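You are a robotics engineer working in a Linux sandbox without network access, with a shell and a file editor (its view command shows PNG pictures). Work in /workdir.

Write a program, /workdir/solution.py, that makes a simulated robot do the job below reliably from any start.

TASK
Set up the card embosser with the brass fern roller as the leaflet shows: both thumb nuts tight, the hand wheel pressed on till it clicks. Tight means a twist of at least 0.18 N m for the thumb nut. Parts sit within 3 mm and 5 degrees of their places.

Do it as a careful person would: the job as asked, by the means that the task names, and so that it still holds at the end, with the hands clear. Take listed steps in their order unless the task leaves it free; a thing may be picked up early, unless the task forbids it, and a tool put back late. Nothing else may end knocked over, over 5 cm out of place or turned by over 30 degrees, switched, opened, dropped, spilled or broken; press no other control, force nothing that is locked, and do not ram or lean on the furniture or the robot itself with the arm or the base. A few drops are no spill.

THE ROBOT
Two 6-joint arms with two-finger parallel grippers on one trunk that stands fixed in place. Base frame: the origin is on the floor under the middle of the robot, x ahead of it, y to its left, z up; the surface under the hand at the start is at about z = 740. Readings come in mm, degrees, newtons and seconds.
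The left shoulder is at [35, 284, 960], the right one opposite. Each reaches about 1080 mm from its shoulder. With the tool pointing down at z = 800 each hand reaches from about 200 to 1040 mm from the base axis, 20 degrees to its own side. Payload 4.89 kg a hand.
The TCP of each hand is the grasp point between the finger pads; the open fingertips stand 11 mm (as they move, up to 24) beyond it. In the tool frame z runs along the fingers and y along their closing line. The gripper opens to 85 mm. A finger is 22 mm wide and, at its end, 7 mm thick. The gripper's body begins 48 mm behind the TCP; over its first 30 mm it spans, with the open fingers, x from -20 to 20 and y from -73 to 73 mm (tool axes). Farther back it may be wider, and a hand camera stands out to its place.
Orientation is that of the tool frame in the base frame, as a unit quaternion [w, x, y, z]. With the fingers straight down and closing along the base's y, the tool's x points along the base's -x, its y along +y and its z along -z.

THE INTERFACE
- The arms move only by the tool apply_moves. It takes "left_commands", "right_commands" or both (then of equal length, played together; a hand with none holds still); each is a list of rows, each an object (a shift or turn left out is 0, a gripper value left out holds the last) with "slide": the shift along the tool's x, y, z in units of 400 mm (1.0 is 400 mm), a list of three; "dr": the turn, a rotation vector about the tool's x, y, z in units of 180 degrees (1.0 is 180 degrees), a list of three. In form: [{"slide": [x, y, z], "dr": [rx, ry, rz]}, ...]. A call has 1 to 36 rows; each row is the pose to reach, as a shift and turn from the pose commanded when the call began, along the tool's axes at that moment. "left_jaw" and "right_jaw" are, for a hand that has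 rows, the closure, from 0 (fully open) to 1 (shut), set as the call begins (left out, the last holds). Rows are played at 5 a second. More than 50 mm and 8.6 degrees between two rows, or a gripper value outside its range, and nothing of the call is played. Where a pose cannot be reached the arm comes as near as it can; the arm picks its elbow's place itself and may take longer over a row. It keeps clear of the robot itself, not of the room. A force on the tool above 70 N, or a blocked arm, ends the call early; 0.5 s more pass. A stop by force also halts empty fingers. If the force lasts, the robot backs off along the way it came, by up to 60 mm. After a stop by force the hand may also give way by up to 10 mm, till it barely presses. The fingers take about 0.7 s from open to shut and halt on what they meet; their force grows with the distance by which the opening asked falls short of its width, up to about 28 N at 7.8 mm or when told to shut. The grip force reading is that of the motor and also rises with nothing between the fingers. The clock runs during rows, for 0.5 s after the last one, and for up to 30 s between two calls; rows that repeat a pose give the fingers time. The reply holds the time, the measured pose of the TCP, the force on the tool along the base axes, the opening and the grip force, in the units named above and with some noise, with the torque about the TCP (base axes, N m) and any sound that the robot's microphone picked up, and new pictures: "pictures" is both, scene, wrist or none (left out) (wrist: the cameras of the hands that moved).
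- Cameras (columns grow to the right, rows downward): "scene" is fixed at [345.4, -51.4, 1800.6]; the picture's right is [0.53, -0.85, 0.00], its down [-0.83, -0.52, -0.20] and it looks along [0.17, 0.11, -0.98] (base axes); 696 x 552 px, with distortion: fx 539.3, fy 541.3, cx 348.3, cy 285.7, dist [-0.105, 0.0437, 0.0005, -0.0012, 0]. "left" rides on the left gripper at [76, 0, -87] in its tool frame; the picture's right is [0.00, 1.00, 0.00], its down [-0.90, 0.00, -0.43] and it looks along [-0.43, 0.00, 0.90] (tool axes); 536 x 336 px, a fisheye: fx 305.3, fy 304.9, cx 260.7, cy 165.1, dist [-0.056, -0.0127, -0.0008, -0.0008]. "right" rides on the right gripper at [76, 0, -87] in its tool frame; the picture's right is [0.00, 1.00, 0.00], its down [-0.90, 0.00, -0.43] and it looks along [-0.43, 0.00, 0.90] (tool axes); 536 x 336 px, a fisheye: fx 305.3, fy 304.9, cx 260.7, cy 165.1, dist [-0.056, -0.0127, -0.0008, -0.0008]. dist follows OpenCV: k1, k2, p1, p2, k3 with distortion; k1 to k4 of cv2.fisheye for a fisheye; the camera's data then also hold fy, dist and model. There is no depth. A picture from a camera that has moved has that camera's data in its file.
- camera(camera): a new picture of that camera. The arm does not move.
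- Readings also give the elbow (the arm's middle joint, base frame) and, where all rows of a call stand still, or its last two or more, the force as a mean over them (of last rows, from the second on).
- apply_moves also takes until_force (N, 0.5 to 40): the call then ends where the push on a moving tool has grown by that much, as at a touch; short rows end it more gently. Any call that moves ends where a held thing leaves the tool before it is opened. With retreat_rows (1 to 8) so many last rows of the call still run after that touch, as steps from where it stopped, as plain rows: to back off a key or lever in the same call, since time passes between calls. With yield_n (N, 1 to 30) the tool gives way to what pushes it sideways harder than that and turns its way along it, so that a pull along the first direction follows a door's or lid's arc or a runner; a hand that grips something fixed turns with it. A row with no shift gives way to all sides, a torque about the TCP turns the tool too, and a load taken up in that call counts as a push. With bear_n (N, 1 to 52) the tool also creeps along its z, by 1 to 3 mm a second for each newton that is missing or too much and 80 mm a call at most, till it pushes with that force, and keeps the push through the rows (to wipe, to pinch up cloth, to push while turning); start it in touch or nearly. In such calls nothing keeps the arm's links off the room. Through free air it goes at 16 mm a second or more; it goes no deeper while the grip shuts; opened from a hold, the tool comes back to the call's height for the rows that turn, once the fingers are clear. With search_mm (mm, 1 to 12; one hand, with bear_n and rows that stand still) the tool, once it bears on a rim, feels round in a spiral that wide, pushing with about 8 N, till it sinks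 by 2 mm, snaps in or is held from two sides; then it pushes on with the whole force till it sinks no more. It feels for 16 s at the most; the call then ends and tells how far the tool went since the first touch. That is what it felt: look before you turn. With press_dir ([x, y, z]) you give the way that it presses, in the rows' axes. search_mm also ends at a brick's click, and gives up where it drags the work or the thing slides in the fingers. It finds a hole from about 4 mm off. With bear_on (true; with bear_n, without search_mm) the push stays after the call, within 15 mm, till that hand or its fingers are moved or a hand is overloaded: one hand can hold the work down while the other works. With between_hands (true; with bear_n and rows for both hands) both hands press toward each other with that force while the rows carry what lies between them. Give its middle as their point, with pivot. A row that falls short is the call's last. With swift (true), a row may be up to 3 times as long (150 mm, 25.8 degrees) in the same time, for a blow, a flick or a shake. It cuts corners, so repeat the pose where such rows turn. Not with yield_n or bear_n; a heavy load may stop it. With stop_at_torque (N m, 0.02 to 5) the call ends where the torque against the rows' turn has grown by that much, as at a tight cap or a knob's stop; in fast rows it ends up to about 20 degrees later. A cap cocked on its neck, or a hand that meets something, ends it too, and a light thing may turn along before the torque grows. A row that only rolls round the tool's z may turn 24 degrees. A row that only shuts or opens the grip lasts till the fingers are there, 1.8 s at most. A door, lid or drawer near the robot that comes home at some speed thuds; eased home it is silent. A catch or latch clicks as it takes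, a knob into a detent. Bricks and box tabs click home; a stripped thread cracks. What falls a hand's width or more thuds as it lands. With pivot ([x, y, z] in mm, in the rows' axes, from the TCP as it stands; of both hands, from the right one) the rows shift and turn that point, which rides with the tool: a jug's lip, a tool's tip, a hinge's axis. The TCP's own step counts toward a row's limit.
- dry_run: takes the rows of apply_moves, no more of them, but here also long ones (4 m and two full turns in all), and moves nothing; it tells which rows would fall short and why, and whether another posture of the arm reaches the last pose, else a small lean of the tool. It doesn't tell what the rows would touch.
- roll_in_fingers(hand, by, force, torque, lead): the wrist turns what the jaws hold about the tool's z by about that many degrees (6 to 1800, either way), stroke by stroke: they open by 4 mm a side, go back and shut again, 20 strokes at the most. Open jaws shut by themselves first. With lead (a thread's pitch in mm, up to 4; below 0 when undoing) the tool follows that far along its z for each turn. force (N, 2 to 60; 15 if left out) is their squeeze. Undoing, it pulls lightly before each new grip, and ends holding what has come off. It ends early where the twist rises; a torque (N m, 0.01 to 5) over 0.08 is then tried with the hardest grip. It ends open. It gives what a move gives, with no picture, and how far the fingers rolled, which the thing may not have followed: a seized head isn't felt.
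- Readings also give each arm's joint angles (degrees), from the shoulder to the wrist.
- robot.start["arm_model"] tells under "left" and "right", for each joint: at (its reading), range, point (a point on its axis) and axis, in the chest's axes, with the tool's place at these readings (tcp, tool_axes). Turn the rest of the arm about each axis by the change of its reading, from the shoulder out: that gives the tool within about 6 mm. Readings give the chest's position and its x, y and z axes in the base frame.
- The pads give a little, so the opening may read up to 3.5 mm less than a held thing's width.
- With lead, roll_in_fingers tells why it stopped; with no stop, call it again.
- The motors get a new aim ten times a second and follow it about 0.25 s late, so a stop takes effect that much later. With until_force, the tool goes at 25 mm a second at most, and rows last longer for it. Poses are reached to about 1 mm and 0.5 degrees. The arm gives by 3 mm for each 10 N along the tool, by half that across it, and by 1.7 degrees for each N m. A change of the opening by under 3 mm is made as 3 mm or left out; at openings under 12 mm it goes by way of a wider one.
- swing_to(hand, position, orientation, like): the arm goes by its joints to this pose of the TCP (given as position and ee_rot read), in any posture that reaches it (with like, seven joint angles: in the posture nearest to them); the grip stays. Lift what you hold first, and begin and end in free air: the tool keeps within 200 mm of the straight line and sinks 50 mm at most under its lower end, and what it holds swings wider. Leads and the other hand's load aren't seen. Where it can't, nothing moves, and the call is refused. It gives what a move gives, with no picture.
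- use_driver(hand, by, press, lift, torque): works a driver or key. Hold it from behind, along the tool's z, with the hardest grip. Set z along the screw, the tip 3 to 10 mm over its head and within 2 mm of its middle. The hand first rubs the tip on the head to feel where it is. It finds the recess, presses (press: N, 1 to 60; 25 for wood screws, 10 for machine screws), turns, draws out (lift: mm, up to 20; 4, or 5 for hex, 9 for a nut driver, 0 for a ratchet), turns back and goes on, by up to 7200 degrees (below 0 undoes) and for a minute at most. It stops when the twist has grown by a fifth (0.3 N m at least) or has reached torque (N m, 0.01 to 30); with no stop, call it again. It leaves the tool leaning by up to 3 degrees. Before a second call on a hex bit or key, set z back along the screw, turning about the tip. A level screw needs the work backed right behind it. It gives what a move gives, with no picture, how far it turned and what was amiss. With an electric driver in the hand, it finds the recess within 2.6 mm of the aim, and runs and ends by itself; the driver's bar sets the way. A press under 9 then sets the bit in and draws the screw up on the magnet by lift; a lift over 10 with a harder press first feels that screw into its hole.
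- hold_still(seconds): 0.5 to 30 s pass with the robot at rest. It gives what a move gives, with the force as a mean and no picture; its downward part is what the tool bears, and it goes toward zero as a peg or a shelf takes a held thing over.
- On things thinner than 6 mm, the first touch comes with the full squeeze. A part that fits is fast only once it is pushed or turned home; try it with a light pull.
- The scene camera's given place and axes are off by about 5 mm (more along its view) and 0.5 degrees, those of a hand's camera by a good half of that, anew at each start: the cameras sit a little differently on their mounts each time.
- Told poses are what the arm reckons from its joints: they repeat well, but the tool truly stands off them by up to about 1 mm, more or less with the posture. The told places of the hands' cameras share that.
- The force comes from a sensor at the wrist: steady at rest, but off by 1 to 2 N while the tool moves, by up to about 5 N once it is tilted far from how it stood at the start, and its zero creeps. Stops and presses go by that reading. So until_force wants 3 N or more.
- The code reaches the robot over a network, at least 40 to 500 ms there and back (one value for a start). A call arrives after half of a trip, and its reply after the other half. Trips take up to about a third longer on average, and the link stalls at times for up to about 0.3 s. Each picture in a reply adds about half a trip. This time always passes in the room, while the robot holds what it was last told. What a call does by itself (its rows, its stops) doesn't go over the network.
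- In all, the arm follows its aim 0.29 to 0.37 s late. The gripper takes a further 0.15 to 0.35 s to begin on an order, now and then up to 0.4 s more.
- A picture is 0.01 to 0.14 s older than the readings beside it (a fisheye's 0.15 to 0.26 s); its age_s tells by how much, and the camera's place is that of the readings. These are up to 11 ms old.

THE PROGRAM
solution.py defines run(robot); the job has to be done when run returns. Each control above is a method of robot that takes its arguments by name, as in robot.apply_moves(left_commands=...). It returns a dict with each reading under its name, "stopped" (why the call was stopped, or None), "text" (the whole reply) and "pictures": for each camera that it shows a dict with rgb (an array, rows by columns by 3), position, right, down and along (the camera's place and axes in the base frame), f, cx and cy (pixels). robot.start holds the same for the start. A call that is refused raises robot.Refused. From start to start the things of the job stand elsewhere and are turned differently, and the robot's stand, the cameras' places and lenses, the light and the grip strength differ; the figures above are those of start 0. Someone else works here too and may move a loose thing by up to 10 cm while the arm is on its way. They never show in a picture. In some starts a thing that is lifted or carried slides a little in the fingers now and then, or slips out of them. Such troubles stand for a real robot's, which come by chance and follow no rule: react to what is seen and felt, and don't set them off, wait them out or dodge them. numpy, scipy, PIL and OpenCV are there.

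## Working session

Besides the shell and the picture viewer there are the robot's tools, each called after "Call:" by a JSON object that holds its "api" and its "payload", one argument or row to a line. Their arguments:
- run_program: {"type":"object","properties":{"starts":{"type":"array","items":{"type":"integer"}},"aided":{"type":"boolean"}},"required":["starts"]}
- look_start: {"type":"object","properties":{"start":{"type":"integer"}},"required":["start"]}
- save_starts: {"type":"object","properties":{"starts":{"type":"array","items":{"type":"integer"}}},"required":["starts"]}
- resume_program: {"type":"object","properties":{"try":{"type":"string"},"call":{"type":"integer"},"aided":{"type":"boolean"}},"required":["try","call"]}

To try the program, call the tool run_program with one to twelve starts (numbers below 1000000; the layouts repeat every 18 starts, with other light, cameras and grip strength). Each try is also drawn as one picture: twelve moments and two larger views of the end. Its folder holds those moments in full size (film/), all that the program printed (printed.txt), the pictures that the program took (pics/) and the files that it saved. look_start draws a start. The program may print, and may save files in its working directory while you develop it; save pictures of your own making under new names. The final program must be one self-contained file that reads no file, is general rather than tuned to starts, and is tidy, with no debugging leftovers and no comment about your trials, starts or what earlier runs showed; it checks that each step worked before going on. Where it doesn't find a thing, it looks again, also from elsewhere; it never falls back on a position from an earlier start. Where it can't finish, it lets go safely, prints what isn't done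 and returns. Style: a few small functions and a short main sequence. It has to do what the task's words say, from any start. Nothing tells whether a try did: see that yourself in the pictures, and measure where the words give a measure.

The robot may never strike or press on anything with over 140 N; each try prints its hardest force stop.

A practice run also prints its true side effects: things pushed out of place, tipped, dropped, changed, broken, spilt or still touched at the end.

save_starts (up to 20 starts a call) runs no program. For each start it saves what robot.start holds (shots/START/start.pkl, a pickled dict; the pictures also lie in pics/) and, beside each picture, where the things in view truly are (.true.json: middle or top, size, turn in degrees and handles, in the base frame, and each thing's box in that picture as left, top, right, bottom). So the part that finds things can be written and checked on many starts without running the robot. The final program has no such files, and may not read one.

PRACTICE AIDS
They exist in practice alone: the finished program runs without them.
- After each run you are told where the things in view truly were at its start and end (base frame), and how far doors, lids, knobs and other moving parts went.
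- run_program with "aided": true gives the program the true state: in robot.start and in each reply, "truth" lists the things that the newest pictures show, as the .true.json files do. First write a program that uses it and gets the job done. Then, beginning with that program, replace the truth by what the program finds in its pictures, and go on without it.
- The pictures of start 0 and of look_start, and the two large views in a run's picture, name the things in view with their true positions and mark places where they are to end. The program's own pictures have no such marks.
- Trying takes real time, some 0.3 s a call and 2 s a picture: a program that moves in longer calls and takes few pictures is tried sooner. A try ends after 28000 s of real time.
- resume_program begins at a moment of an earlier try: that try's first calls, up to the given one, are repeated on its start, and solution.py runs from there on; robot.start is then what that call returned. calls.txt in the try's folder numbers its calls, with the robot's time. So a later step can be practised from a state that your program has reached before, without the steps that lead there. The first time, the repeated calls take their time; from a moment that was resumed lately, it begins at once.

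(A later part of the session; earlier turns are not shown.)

View /workdir/pics/scenes1.png

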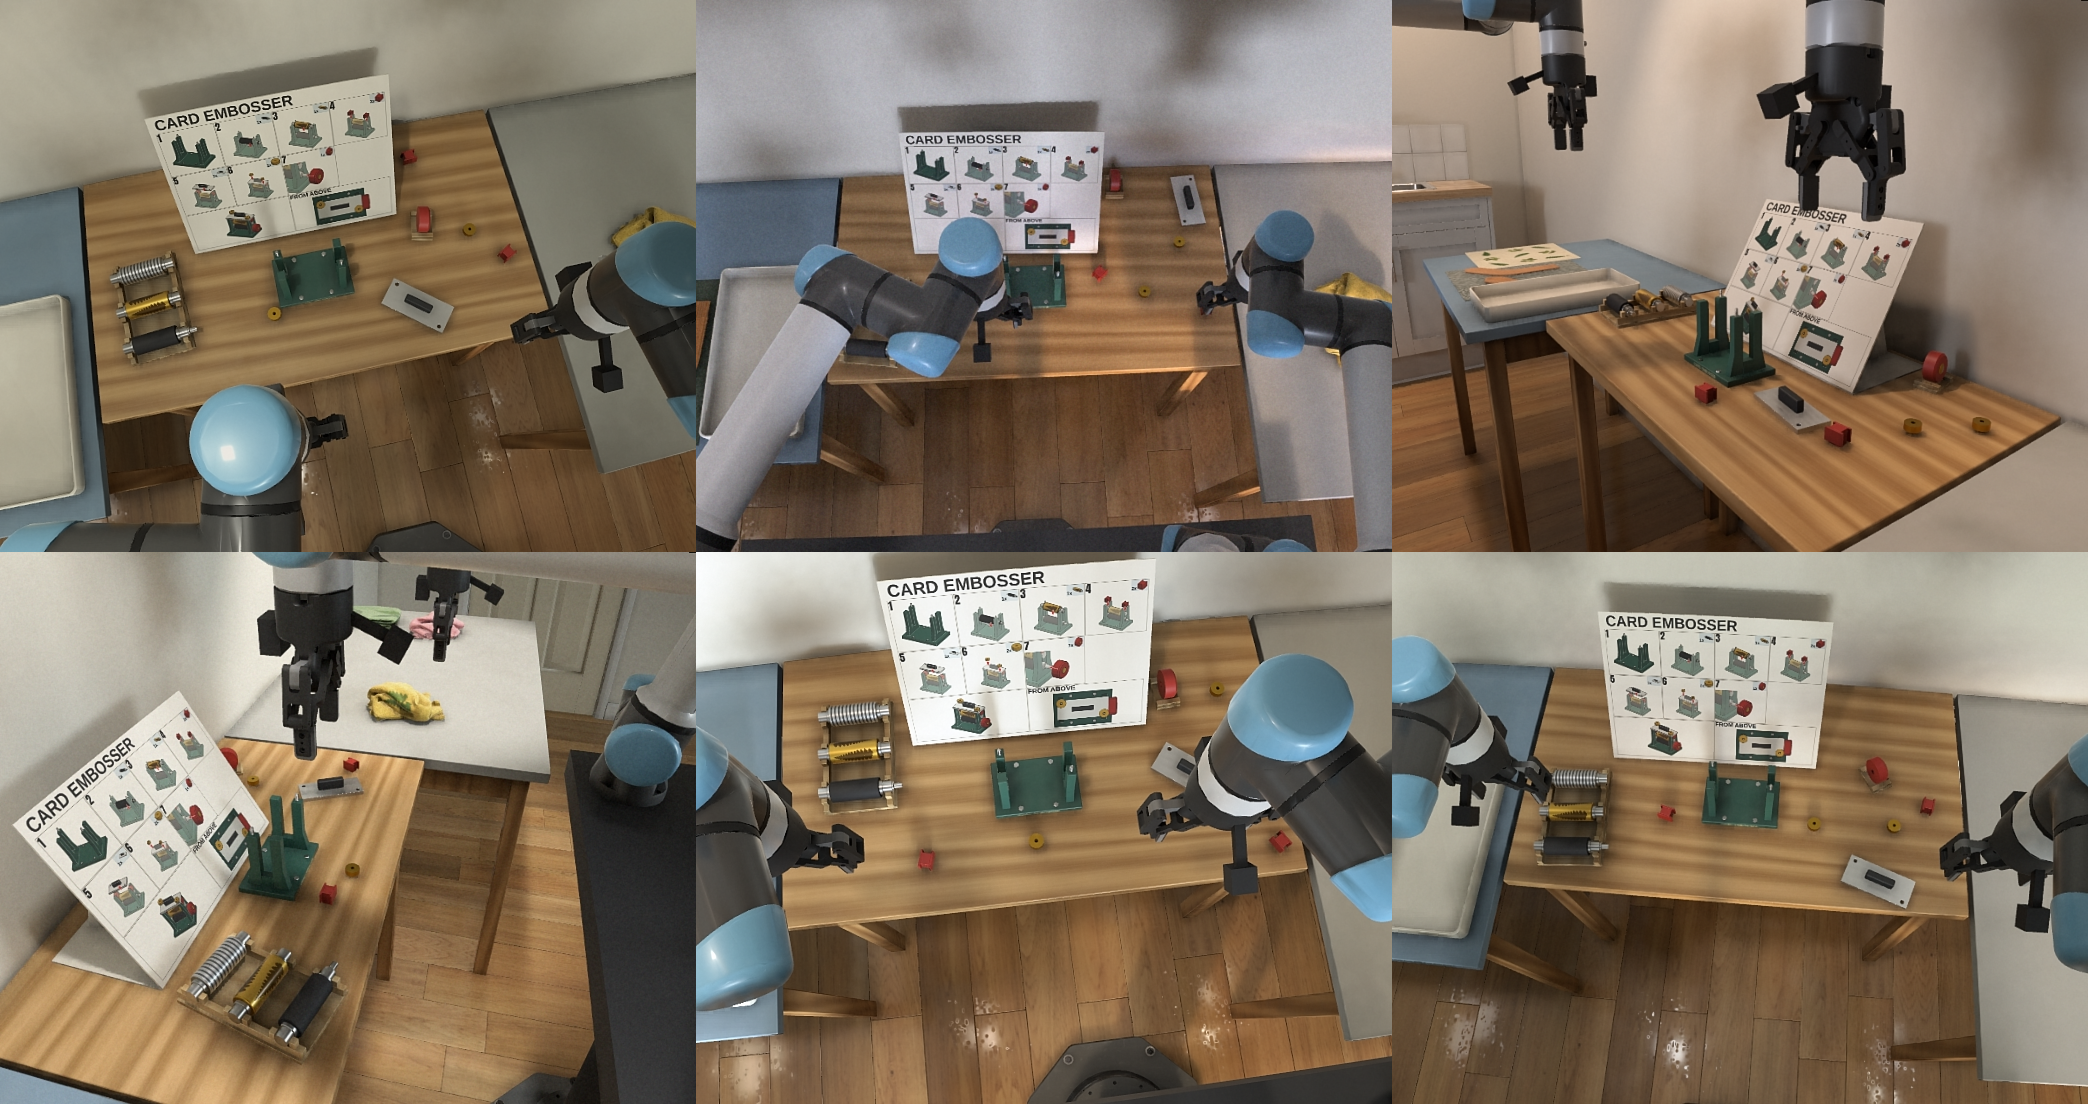

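View /workdir/pics/scenes2.png

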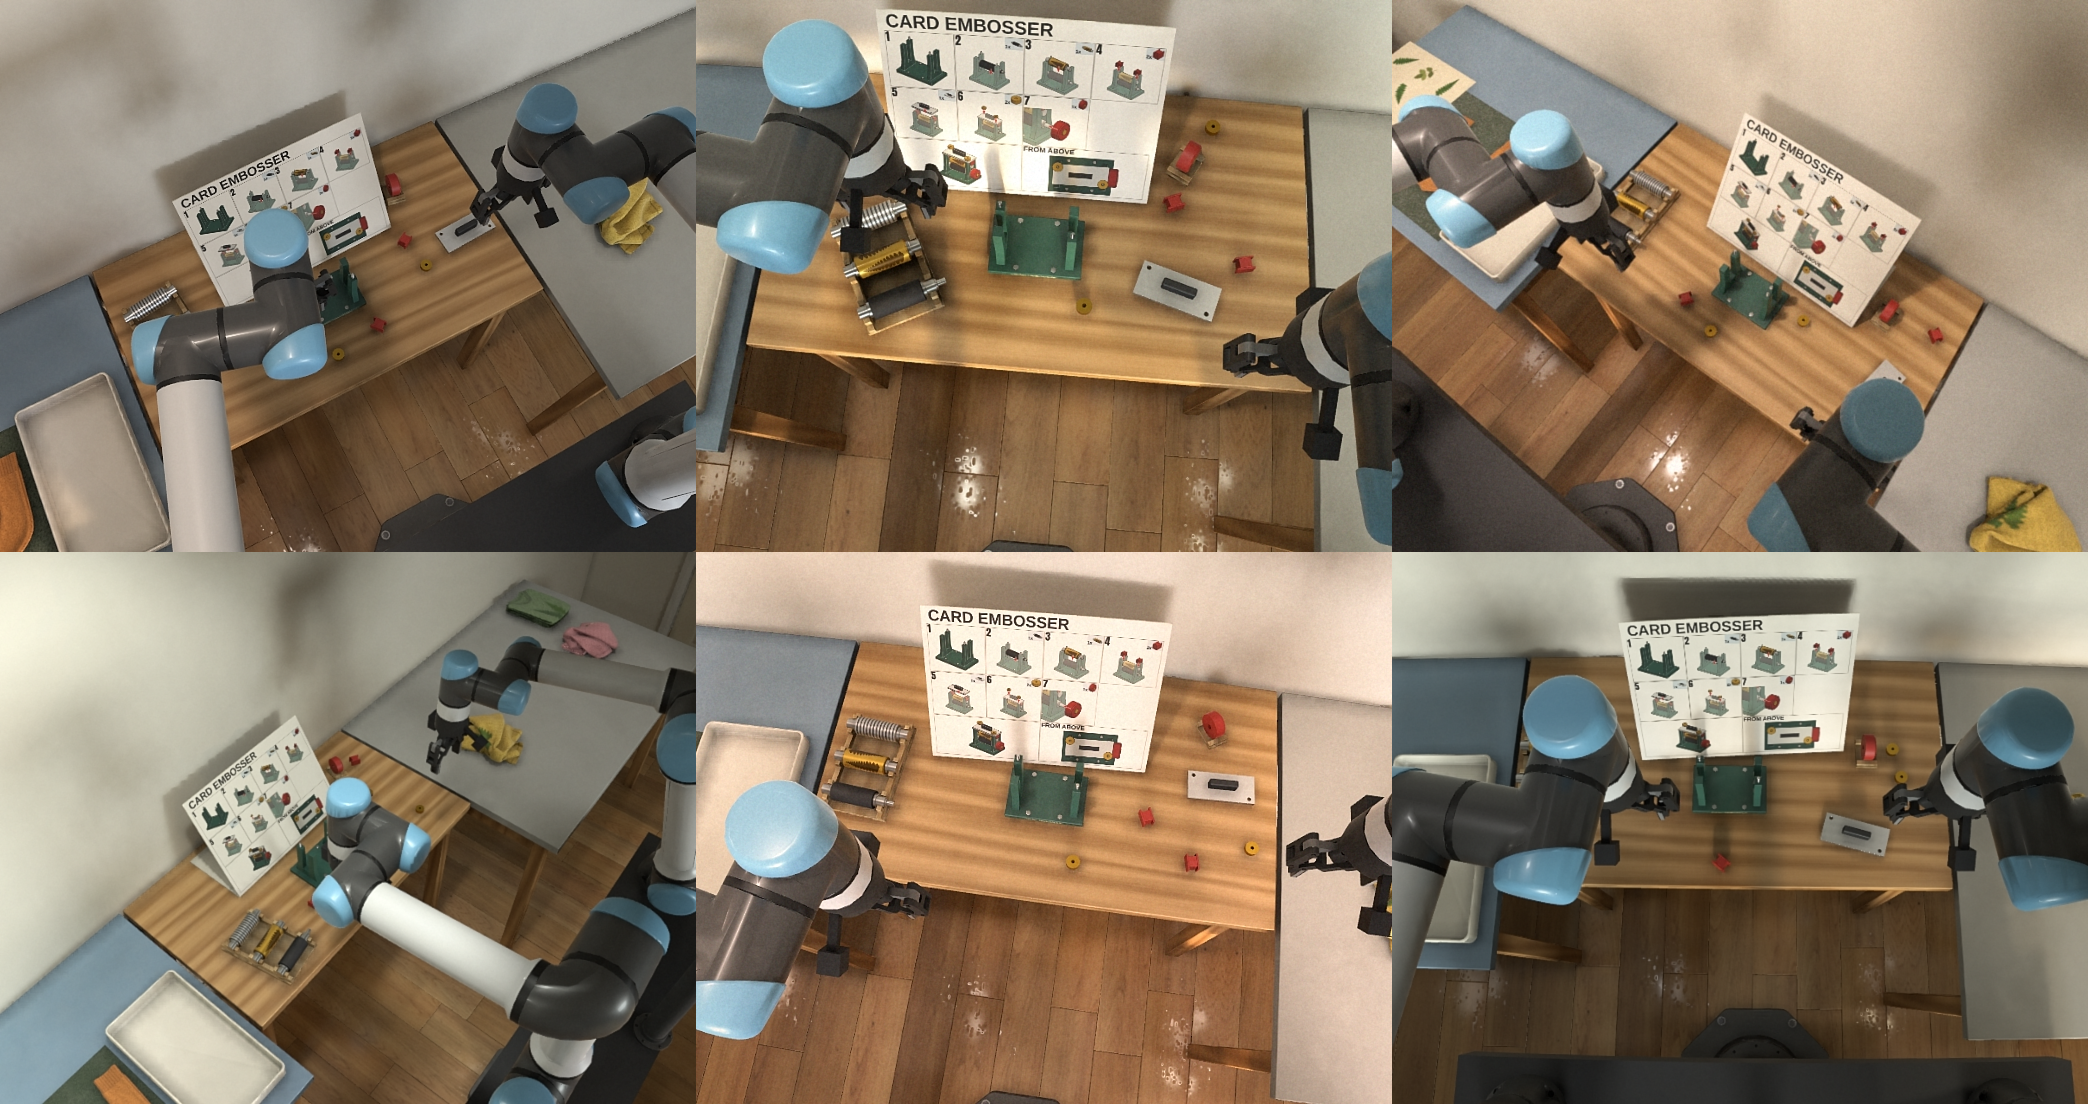

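```bash
mkdir -p /workdir/dev; cd /workdir; cat > dev/base.py <<'E'
import numpy as np, cv2
from scipy.spatial.transform import Rotation as Rot

def rot(axis, deg):
    return Rot.from_rotvec(np.radians(deg)*np.array(axis,float)/np.linalg.norm(axis)).as_matrix()
DOWN=np.diag([-1.,1,-1])
def down(yaw=0,pitch=0):
    return rot([0,0,1],yaw)@rot([0,1,0],-pitch)@DOWN
def quat2R(q): return Rot.from_quat([q[1],q[2],q[3],q[0]]).as_matrix()
CAM=np.array([76.,0,-87]); 
class Hand:
    def __init__(s,robot,side):
        s.r=robot; s.side=side; s.take(robot.start)
    def take(s,rep):
        s.rep=rep
        s.p=np.array(rep[s.side+'_position']); s.R=quat2R(rep[s.side+'_ee_rot'])
        return rep
    def rows(s,p,R,step=40,turn=7):
        d=s.R.T@(np.array(p,float)-s.p); rv=np.degrees(Rot.from_matrix(s.R.T@R).as_rotvec())
        n=int(max(1,np.ceil(np.linalg.norm(d)/step),np.ceil(np.linalg.norm(rv)/turn)))
        return [{'slide':list(d*k/n/400),'dr':list(rv*k/n/180)} for k in range(1,n+1)]
    def go(s,p,R=None,jaw=None,step=40,turn=7,hold=1,**kw):
        R=s.R if R is None else R
        rows=s.rows(p,R,step,turn)
        rows=rows+[rows[-1]]*hold
        assert len(rows)<=36,len(rows)
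        if jaw is not None: kw[s.side+'_jaw']=jaw
        rep=s.take(s.r.apply_moves(**{s.side+'_commands':rows},**kw))
        if rep['stopped']: print('STOP',rep['stopped'])
        return rep
    def cam_at(s,c,R,**kw):
        return s.go(np.array(c,float)-R@CAM,R,**kw)
    def look(s,target,R,dist,**kw):
        along=R@np.array([-.43,0,.903])
        return s.cam_at(np.array(target,float)-dist*along,R,pictures='wrist',hold=2,**kw)
E
cat dev/base.py - > solution.py <<'E'
def run(robot):
    L=Hand(robot,'left'); R=Hand(robot,'right')
    R.go([520,-450,1100],down())
    bot=np.array([777,87,740.]); up=np.array([.5,0,.866])
    Rl=down(0,36)
    for h,ys in ((225,(157,52,-52,-157)),(150,(-52,52,157))):
        for y in ys:
            t=bot+up*h+np.array([0,y,0])
            rep=L.look(t,Rl,175)
    print(rep['text'])
    L.go([600,200,1080],down())
    L.look([715,70,800],down(),300)
    L.look([715,70,800],down(0,20),260)
    L.look([715,70,800],down(40,20),260)
    L.look([715,70,800],down(-40,20),260)
    L.look([715,70,800],down(0,-20),260)
    L.go([600,330,1000],down())
    L.look([636,357,772],down(31),260)
    L.look([578,313,772],down(31),180)
    L.look([578,313,772],down(80,20),200)
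    L.go([500,400,1050],down())
    R.look([580,-271,752],down(0),170)
    R.look([580,-271,752],down(0,30),170)
    R.look([580,-271,752],down(60,30),170)
    R.look([562,-161,752],down(0,0),170)
    R.look([562,-161,752],down(0,30),170)
    R.look([568,70,752],down(0,-20),220)
    R.go([600,-220,1000],down())
    R.look([833,-182,772],down(0,0),220)
    R.look([833,-182,772],down(45,20),200)
    print(robot.camera(camera='scene')['text'])
E
```

```text
(no output)
```

Call:
{"api": "run_program", "payload": {
  "starts": [0],
  "aided": true
}}

```text
start 0: the program ran to its end; ended at 71 s after 29 calls; force stops 0; side effects: none; picture: runs/003_start0/film.png
truly, at the start (base frame, mm): rubber roller middle [578.0, 313.0, 772.0], turned 31.0 degrees; fern roller middle [635.0, 357.0, 772.0], turned 31.0 degrees; pressure block middle [580.0, -271.0, 752.0], turned -101.0 degrees; pressure block middle [823.0, -256.0, 752.0], turned 67.0 degrees; bridge plate middle [568.0, 70.0, 755.0], turned 99.0 degrees; thumb nut middle [667.0, -181.0, 747.0], turned 134.0 degrees; thumb nut middle [562.0, -161.0, 747.0], turned 81.0 degrees; hand wheel middle [833.0, -182.0, 772.0], turned -142.0 degrees; roller cradle middle [636.0, 357.0, 757.0], turned -59.0 degrees; ribbed roller middle [697.0, 394.0, 772.0], turned 31.0 degrees; embosser leaflet middle [873.0, 87.0, 873.0], turned -90.0 degrees
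truly, at the end (base frame, mm): rubber roller middle [578.0, 313.0, 772.0], turned 31.0 degrees; fern roller middle [635.0, 357.0, 772.0], turned 31.0 degrees; pressure block middle [580.0, -271.0, 752.0], turned -101.0 degrees; pressure block middle [823.0, -256.0, 752.0], turned 67.0 degrees; bridge plate middle [568.0, 70.0, 755.0], turned 99.0 degrees; thumb nut middle [667.0, -181.0, 747.0], turned 134.0 degrees; thumb nut middle [562.0, -161.0, 747.0], turned 81.0 degrees; hand wheel middle [833.0, -182.0, 772.0], turned -142.0 degrees; chock block middle [832.0, -184.0, 746.0], turned -52.0 degrees; embosser leaflet middle [873.0, 87.0, 873.0], turned -90.0 degrees; roller cradle middle [636.0, 357.0, 757.0], turned -59.0 degrees; ribbed roller middle [697.0, 394.0, 772.0], turned 31.0 degrees; gift tray middle [555.0, 670.0, 760.0], turned -90.0 degrees
clock: 16.7
left_position: [810.9, 243.4, 927.4]
left_ee_rot: [0.308, -0.001, 0.951, -0.002]
left_force: [1.7, 1.9, -0.2]
left_mean force: [1.44, 2.62, -0.48]
left_ft_torque: [-0.24, 0.18, -0.23]
left_gripper_width: 85.2
left_grasp_force: 0.2
left_joint angles: [3.9, 33.7, 0.0, 95.8, 165.3, 92.1, 3.3]
left_elbow: [294.7, 397.0, 1313.9]
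right_position: [519.9, -449.7, 1100.0]
right_ee_rot: [0.0, 0.0, 1.0, 0.001]
right_force: [-0.1, -0.2, -0.2]
right_mean force: [-0.09, -0.17, -0.3]
right_ft_torque: [0.04, -0.01, 0.01]
right_gripper_width: 85.2
right_grasp_force: 0.1
right_joint angles: [-20.6, -6.6, 0.0, 102.5, 95.8, 89.9, -20.6]
right_elbow: [16.8, -396.1, 1381.8]
left joints allow a turn about the tool's z of: [170.0, -170.0]
chest position: [-0.1, 0.0, 959.8]
chest axes: [[1.0, 0.0, 0.0], [0.0, 1.0, 0.0], [0.0, 0.0, 1.0]]
taken
```

```bash
cd /workdir; ls runs/003_start0 runs/003_start0/pics | head -70; cat runs/003_start0/calls.txt | head -5; cat > dev/mont.py <<'E'
import sys,cv2,numpy as np
def mont(files,out,cols=2,scale=1.6,flip=True,crop=None):
    ims=[]
    for f in files:
        i=cv2.imread(f) if isinstance(f,str) else f
        if crop: i=i[crop[1]:crop[3],crop[0]:crop[2]]
        if flip: i=i[::-1,::-1]
        i=cv2.resize(i,None,fx=scale,fy=scale,interpolation=cv2.INTER_CUBIC)
        if isinstance(f,str): cv2.putText(i,f.split('/')[-1][:-4],(4,14),0,.5,(0,255,255),1)
        ims.append(i)
    h=max(i.shape[0] for i in ims); w=max(i.shape[1] for i in ims)
    ims=[cv2.copyMakeBorder(i,0,h-i.shape[0],0,w-i.shape[1],0) for i in ims]
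    while len(ims)%cols: ims.append(np.zeros_like(ims[0]))
    cv2.imwrite(out,np.vstack([np.hstack(ims[k:k+cols]) for k in range(0,len(ims),cols)]))
if __name__=='__main__':
    mont(sys.argv[5:],sys.argv[1],int(sys.argv[2]),float(sys.argv[3]),sys.argv[4]=='f')
E
```

```text
runs/003_start0:
calls.txt
film
film.png
pics
printed.txt
solution.py

runs/003_start0/pics:
000_left.json
000_left.png
000_right.json
000_right.png
000_scene.json
000_scene.png
002_left.json
002_left.png
004_left.json
004_left.png
005_left.json
005_left.png
006_left.json
006_left.png
008_left.json
008_left.png
009_left.json
009_left.png
010_left.json
010_left.png
013_left.json
013_left.png
014_left.json
014_left.png
016_left.json
016_left.png
017_left.json
017_left.png
019_left.json
019_left.png
022_left.json
022_left.png
023_left.json
023_left.png
024_left.json
024_left.png
027_right.json
027_right.png
029_right.json
029_right.png
030_right.json
030_right.png
032_right.json
032_right.png
033_right.json
033_right.png
035_right.json
035_right.png
038_right.json
038_right.png
039_right.json
039_right.png
041_scene.json
041_scene.png
1 2.1 s apply_moves
2 5.1 s apply_moves
3 7.0 s apply_moves
4 8.9 s apply_moves
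5 10.7 s apply_moves
```

```bash
cd /workdir; P=runs/003_start0/pics; python3 dev/mont.py pics/m.png 2 1.8 f $P/002_left.png $P/004_left.png $P/005_left.png $P/006_left.png;  python3 dev/mont.py pics/m2.png 2 1.8 f $P/010_left.png $P/009_left.png $P/008_left.png $P/013_left.png
```

```text
(no output)
```

View /workdir/pics/m.png

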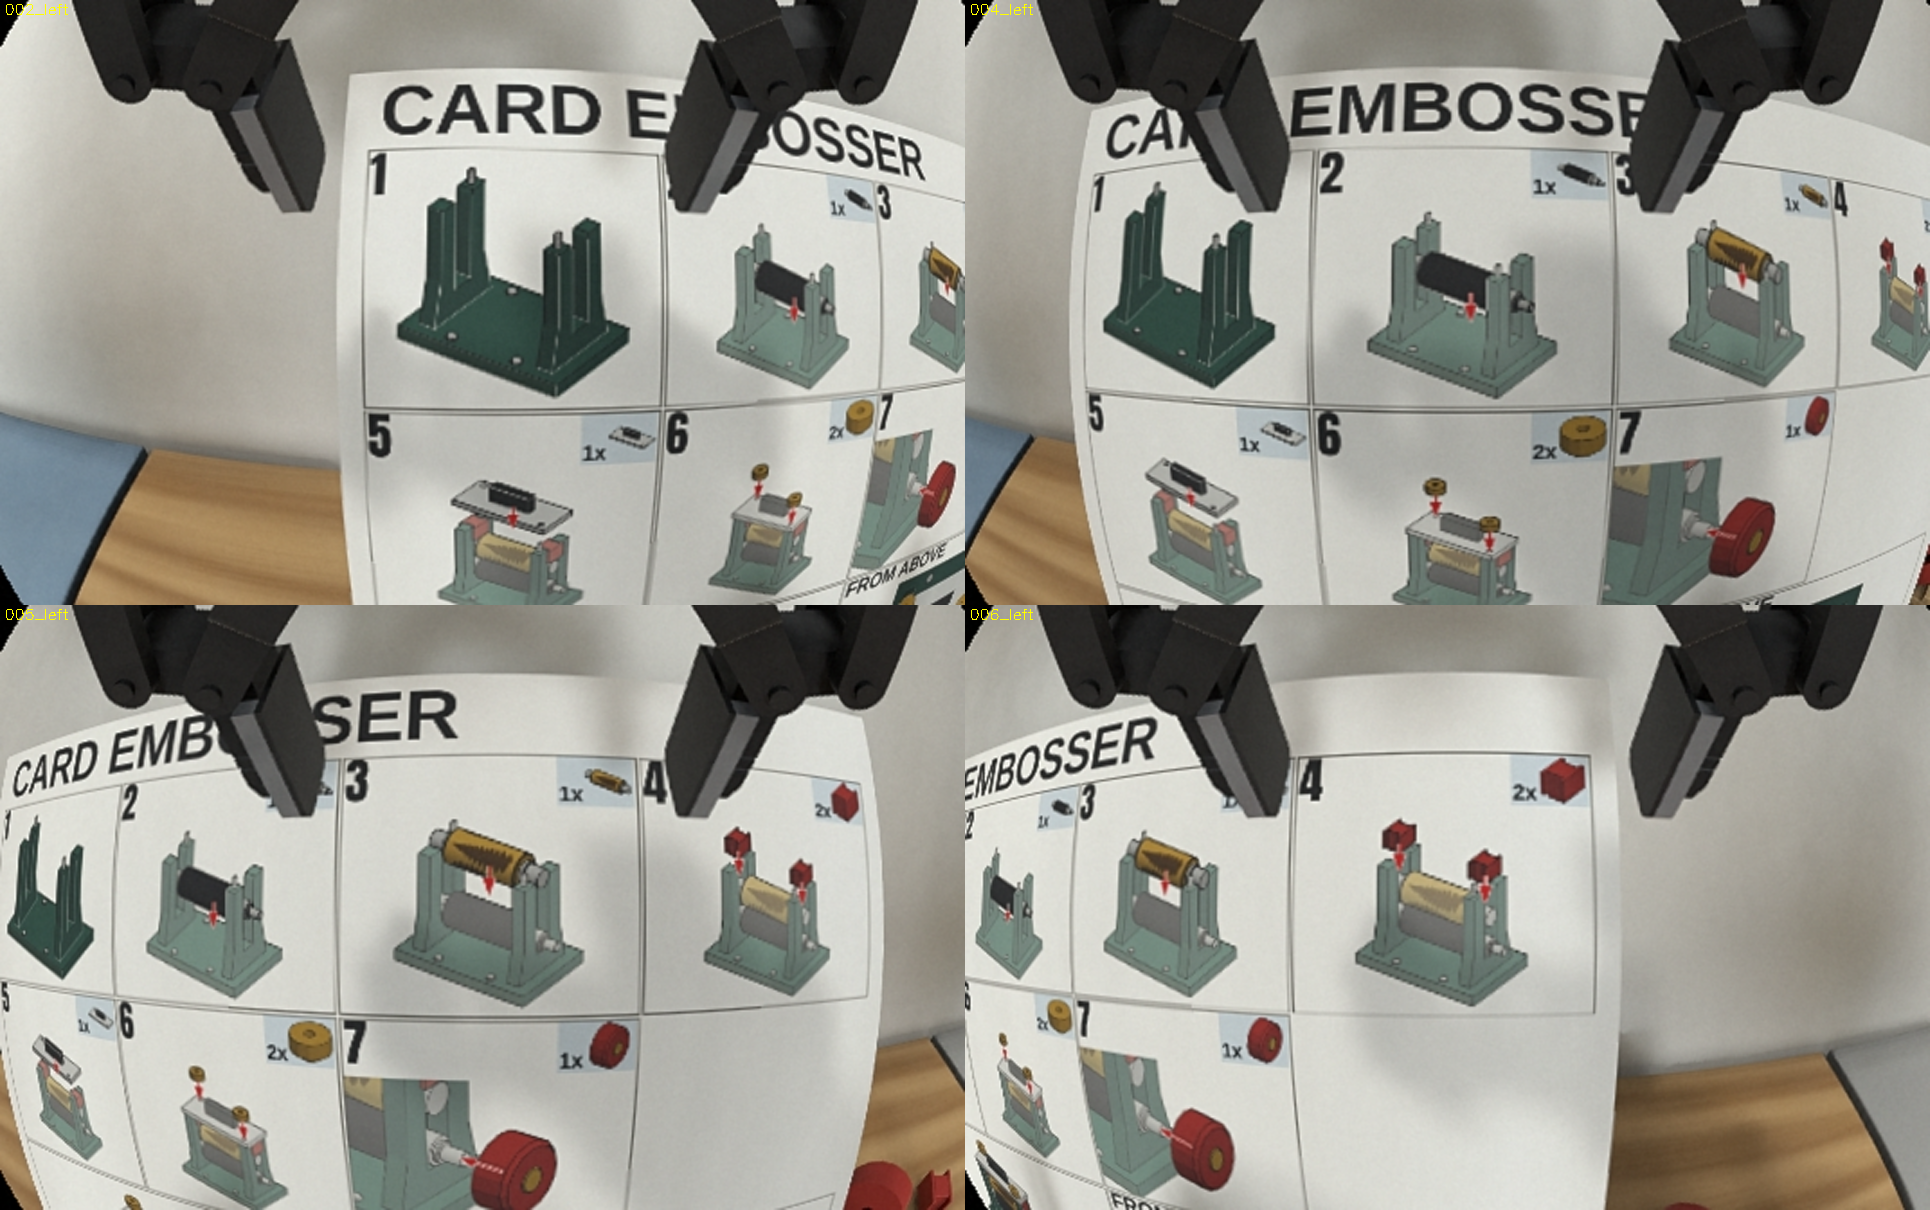

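View /workdir/pics/m2.png

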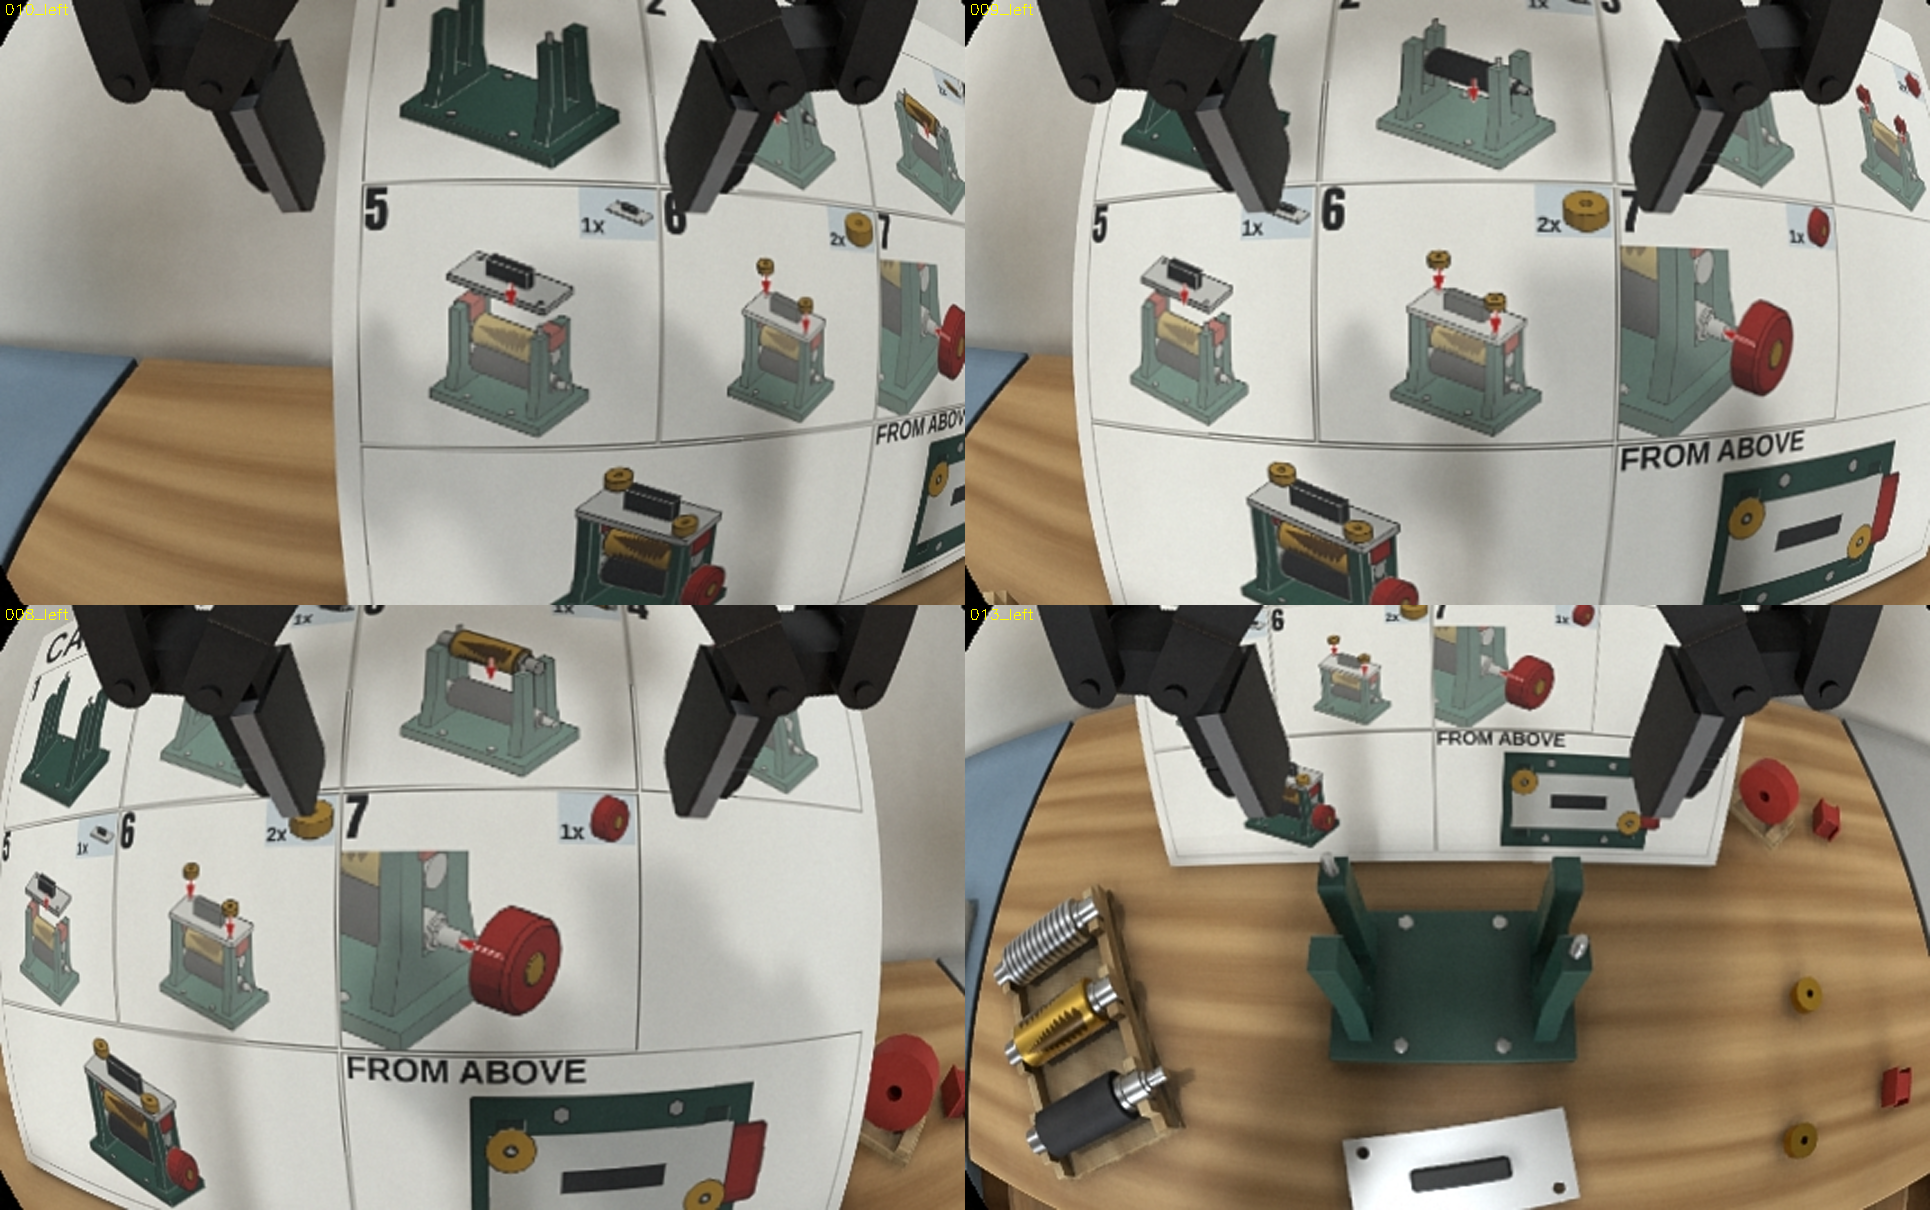

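```bash
cd /workdir; P=runs/003_start0/pics; python3 dev/mont.py pics/m.png 2 1.8 f $P/014_left.png $P/016_left.png $P/017_left.png $P/019_left.png $P/023_left.png $P/024_left.png;  python3 - <<'E'
import sys; sys.path.insert(0,'/workdir/dev')
from mont import mont
P='/workdir/runs/003_start0/pics/'
mont([P+f'0{k}_right.png' for k in (27,29,30,32,33,35,38,39)],'/workdir/pics/m2.png',4,2.6,True,(170,85,350,245))
E
```

```text
(no output)
```

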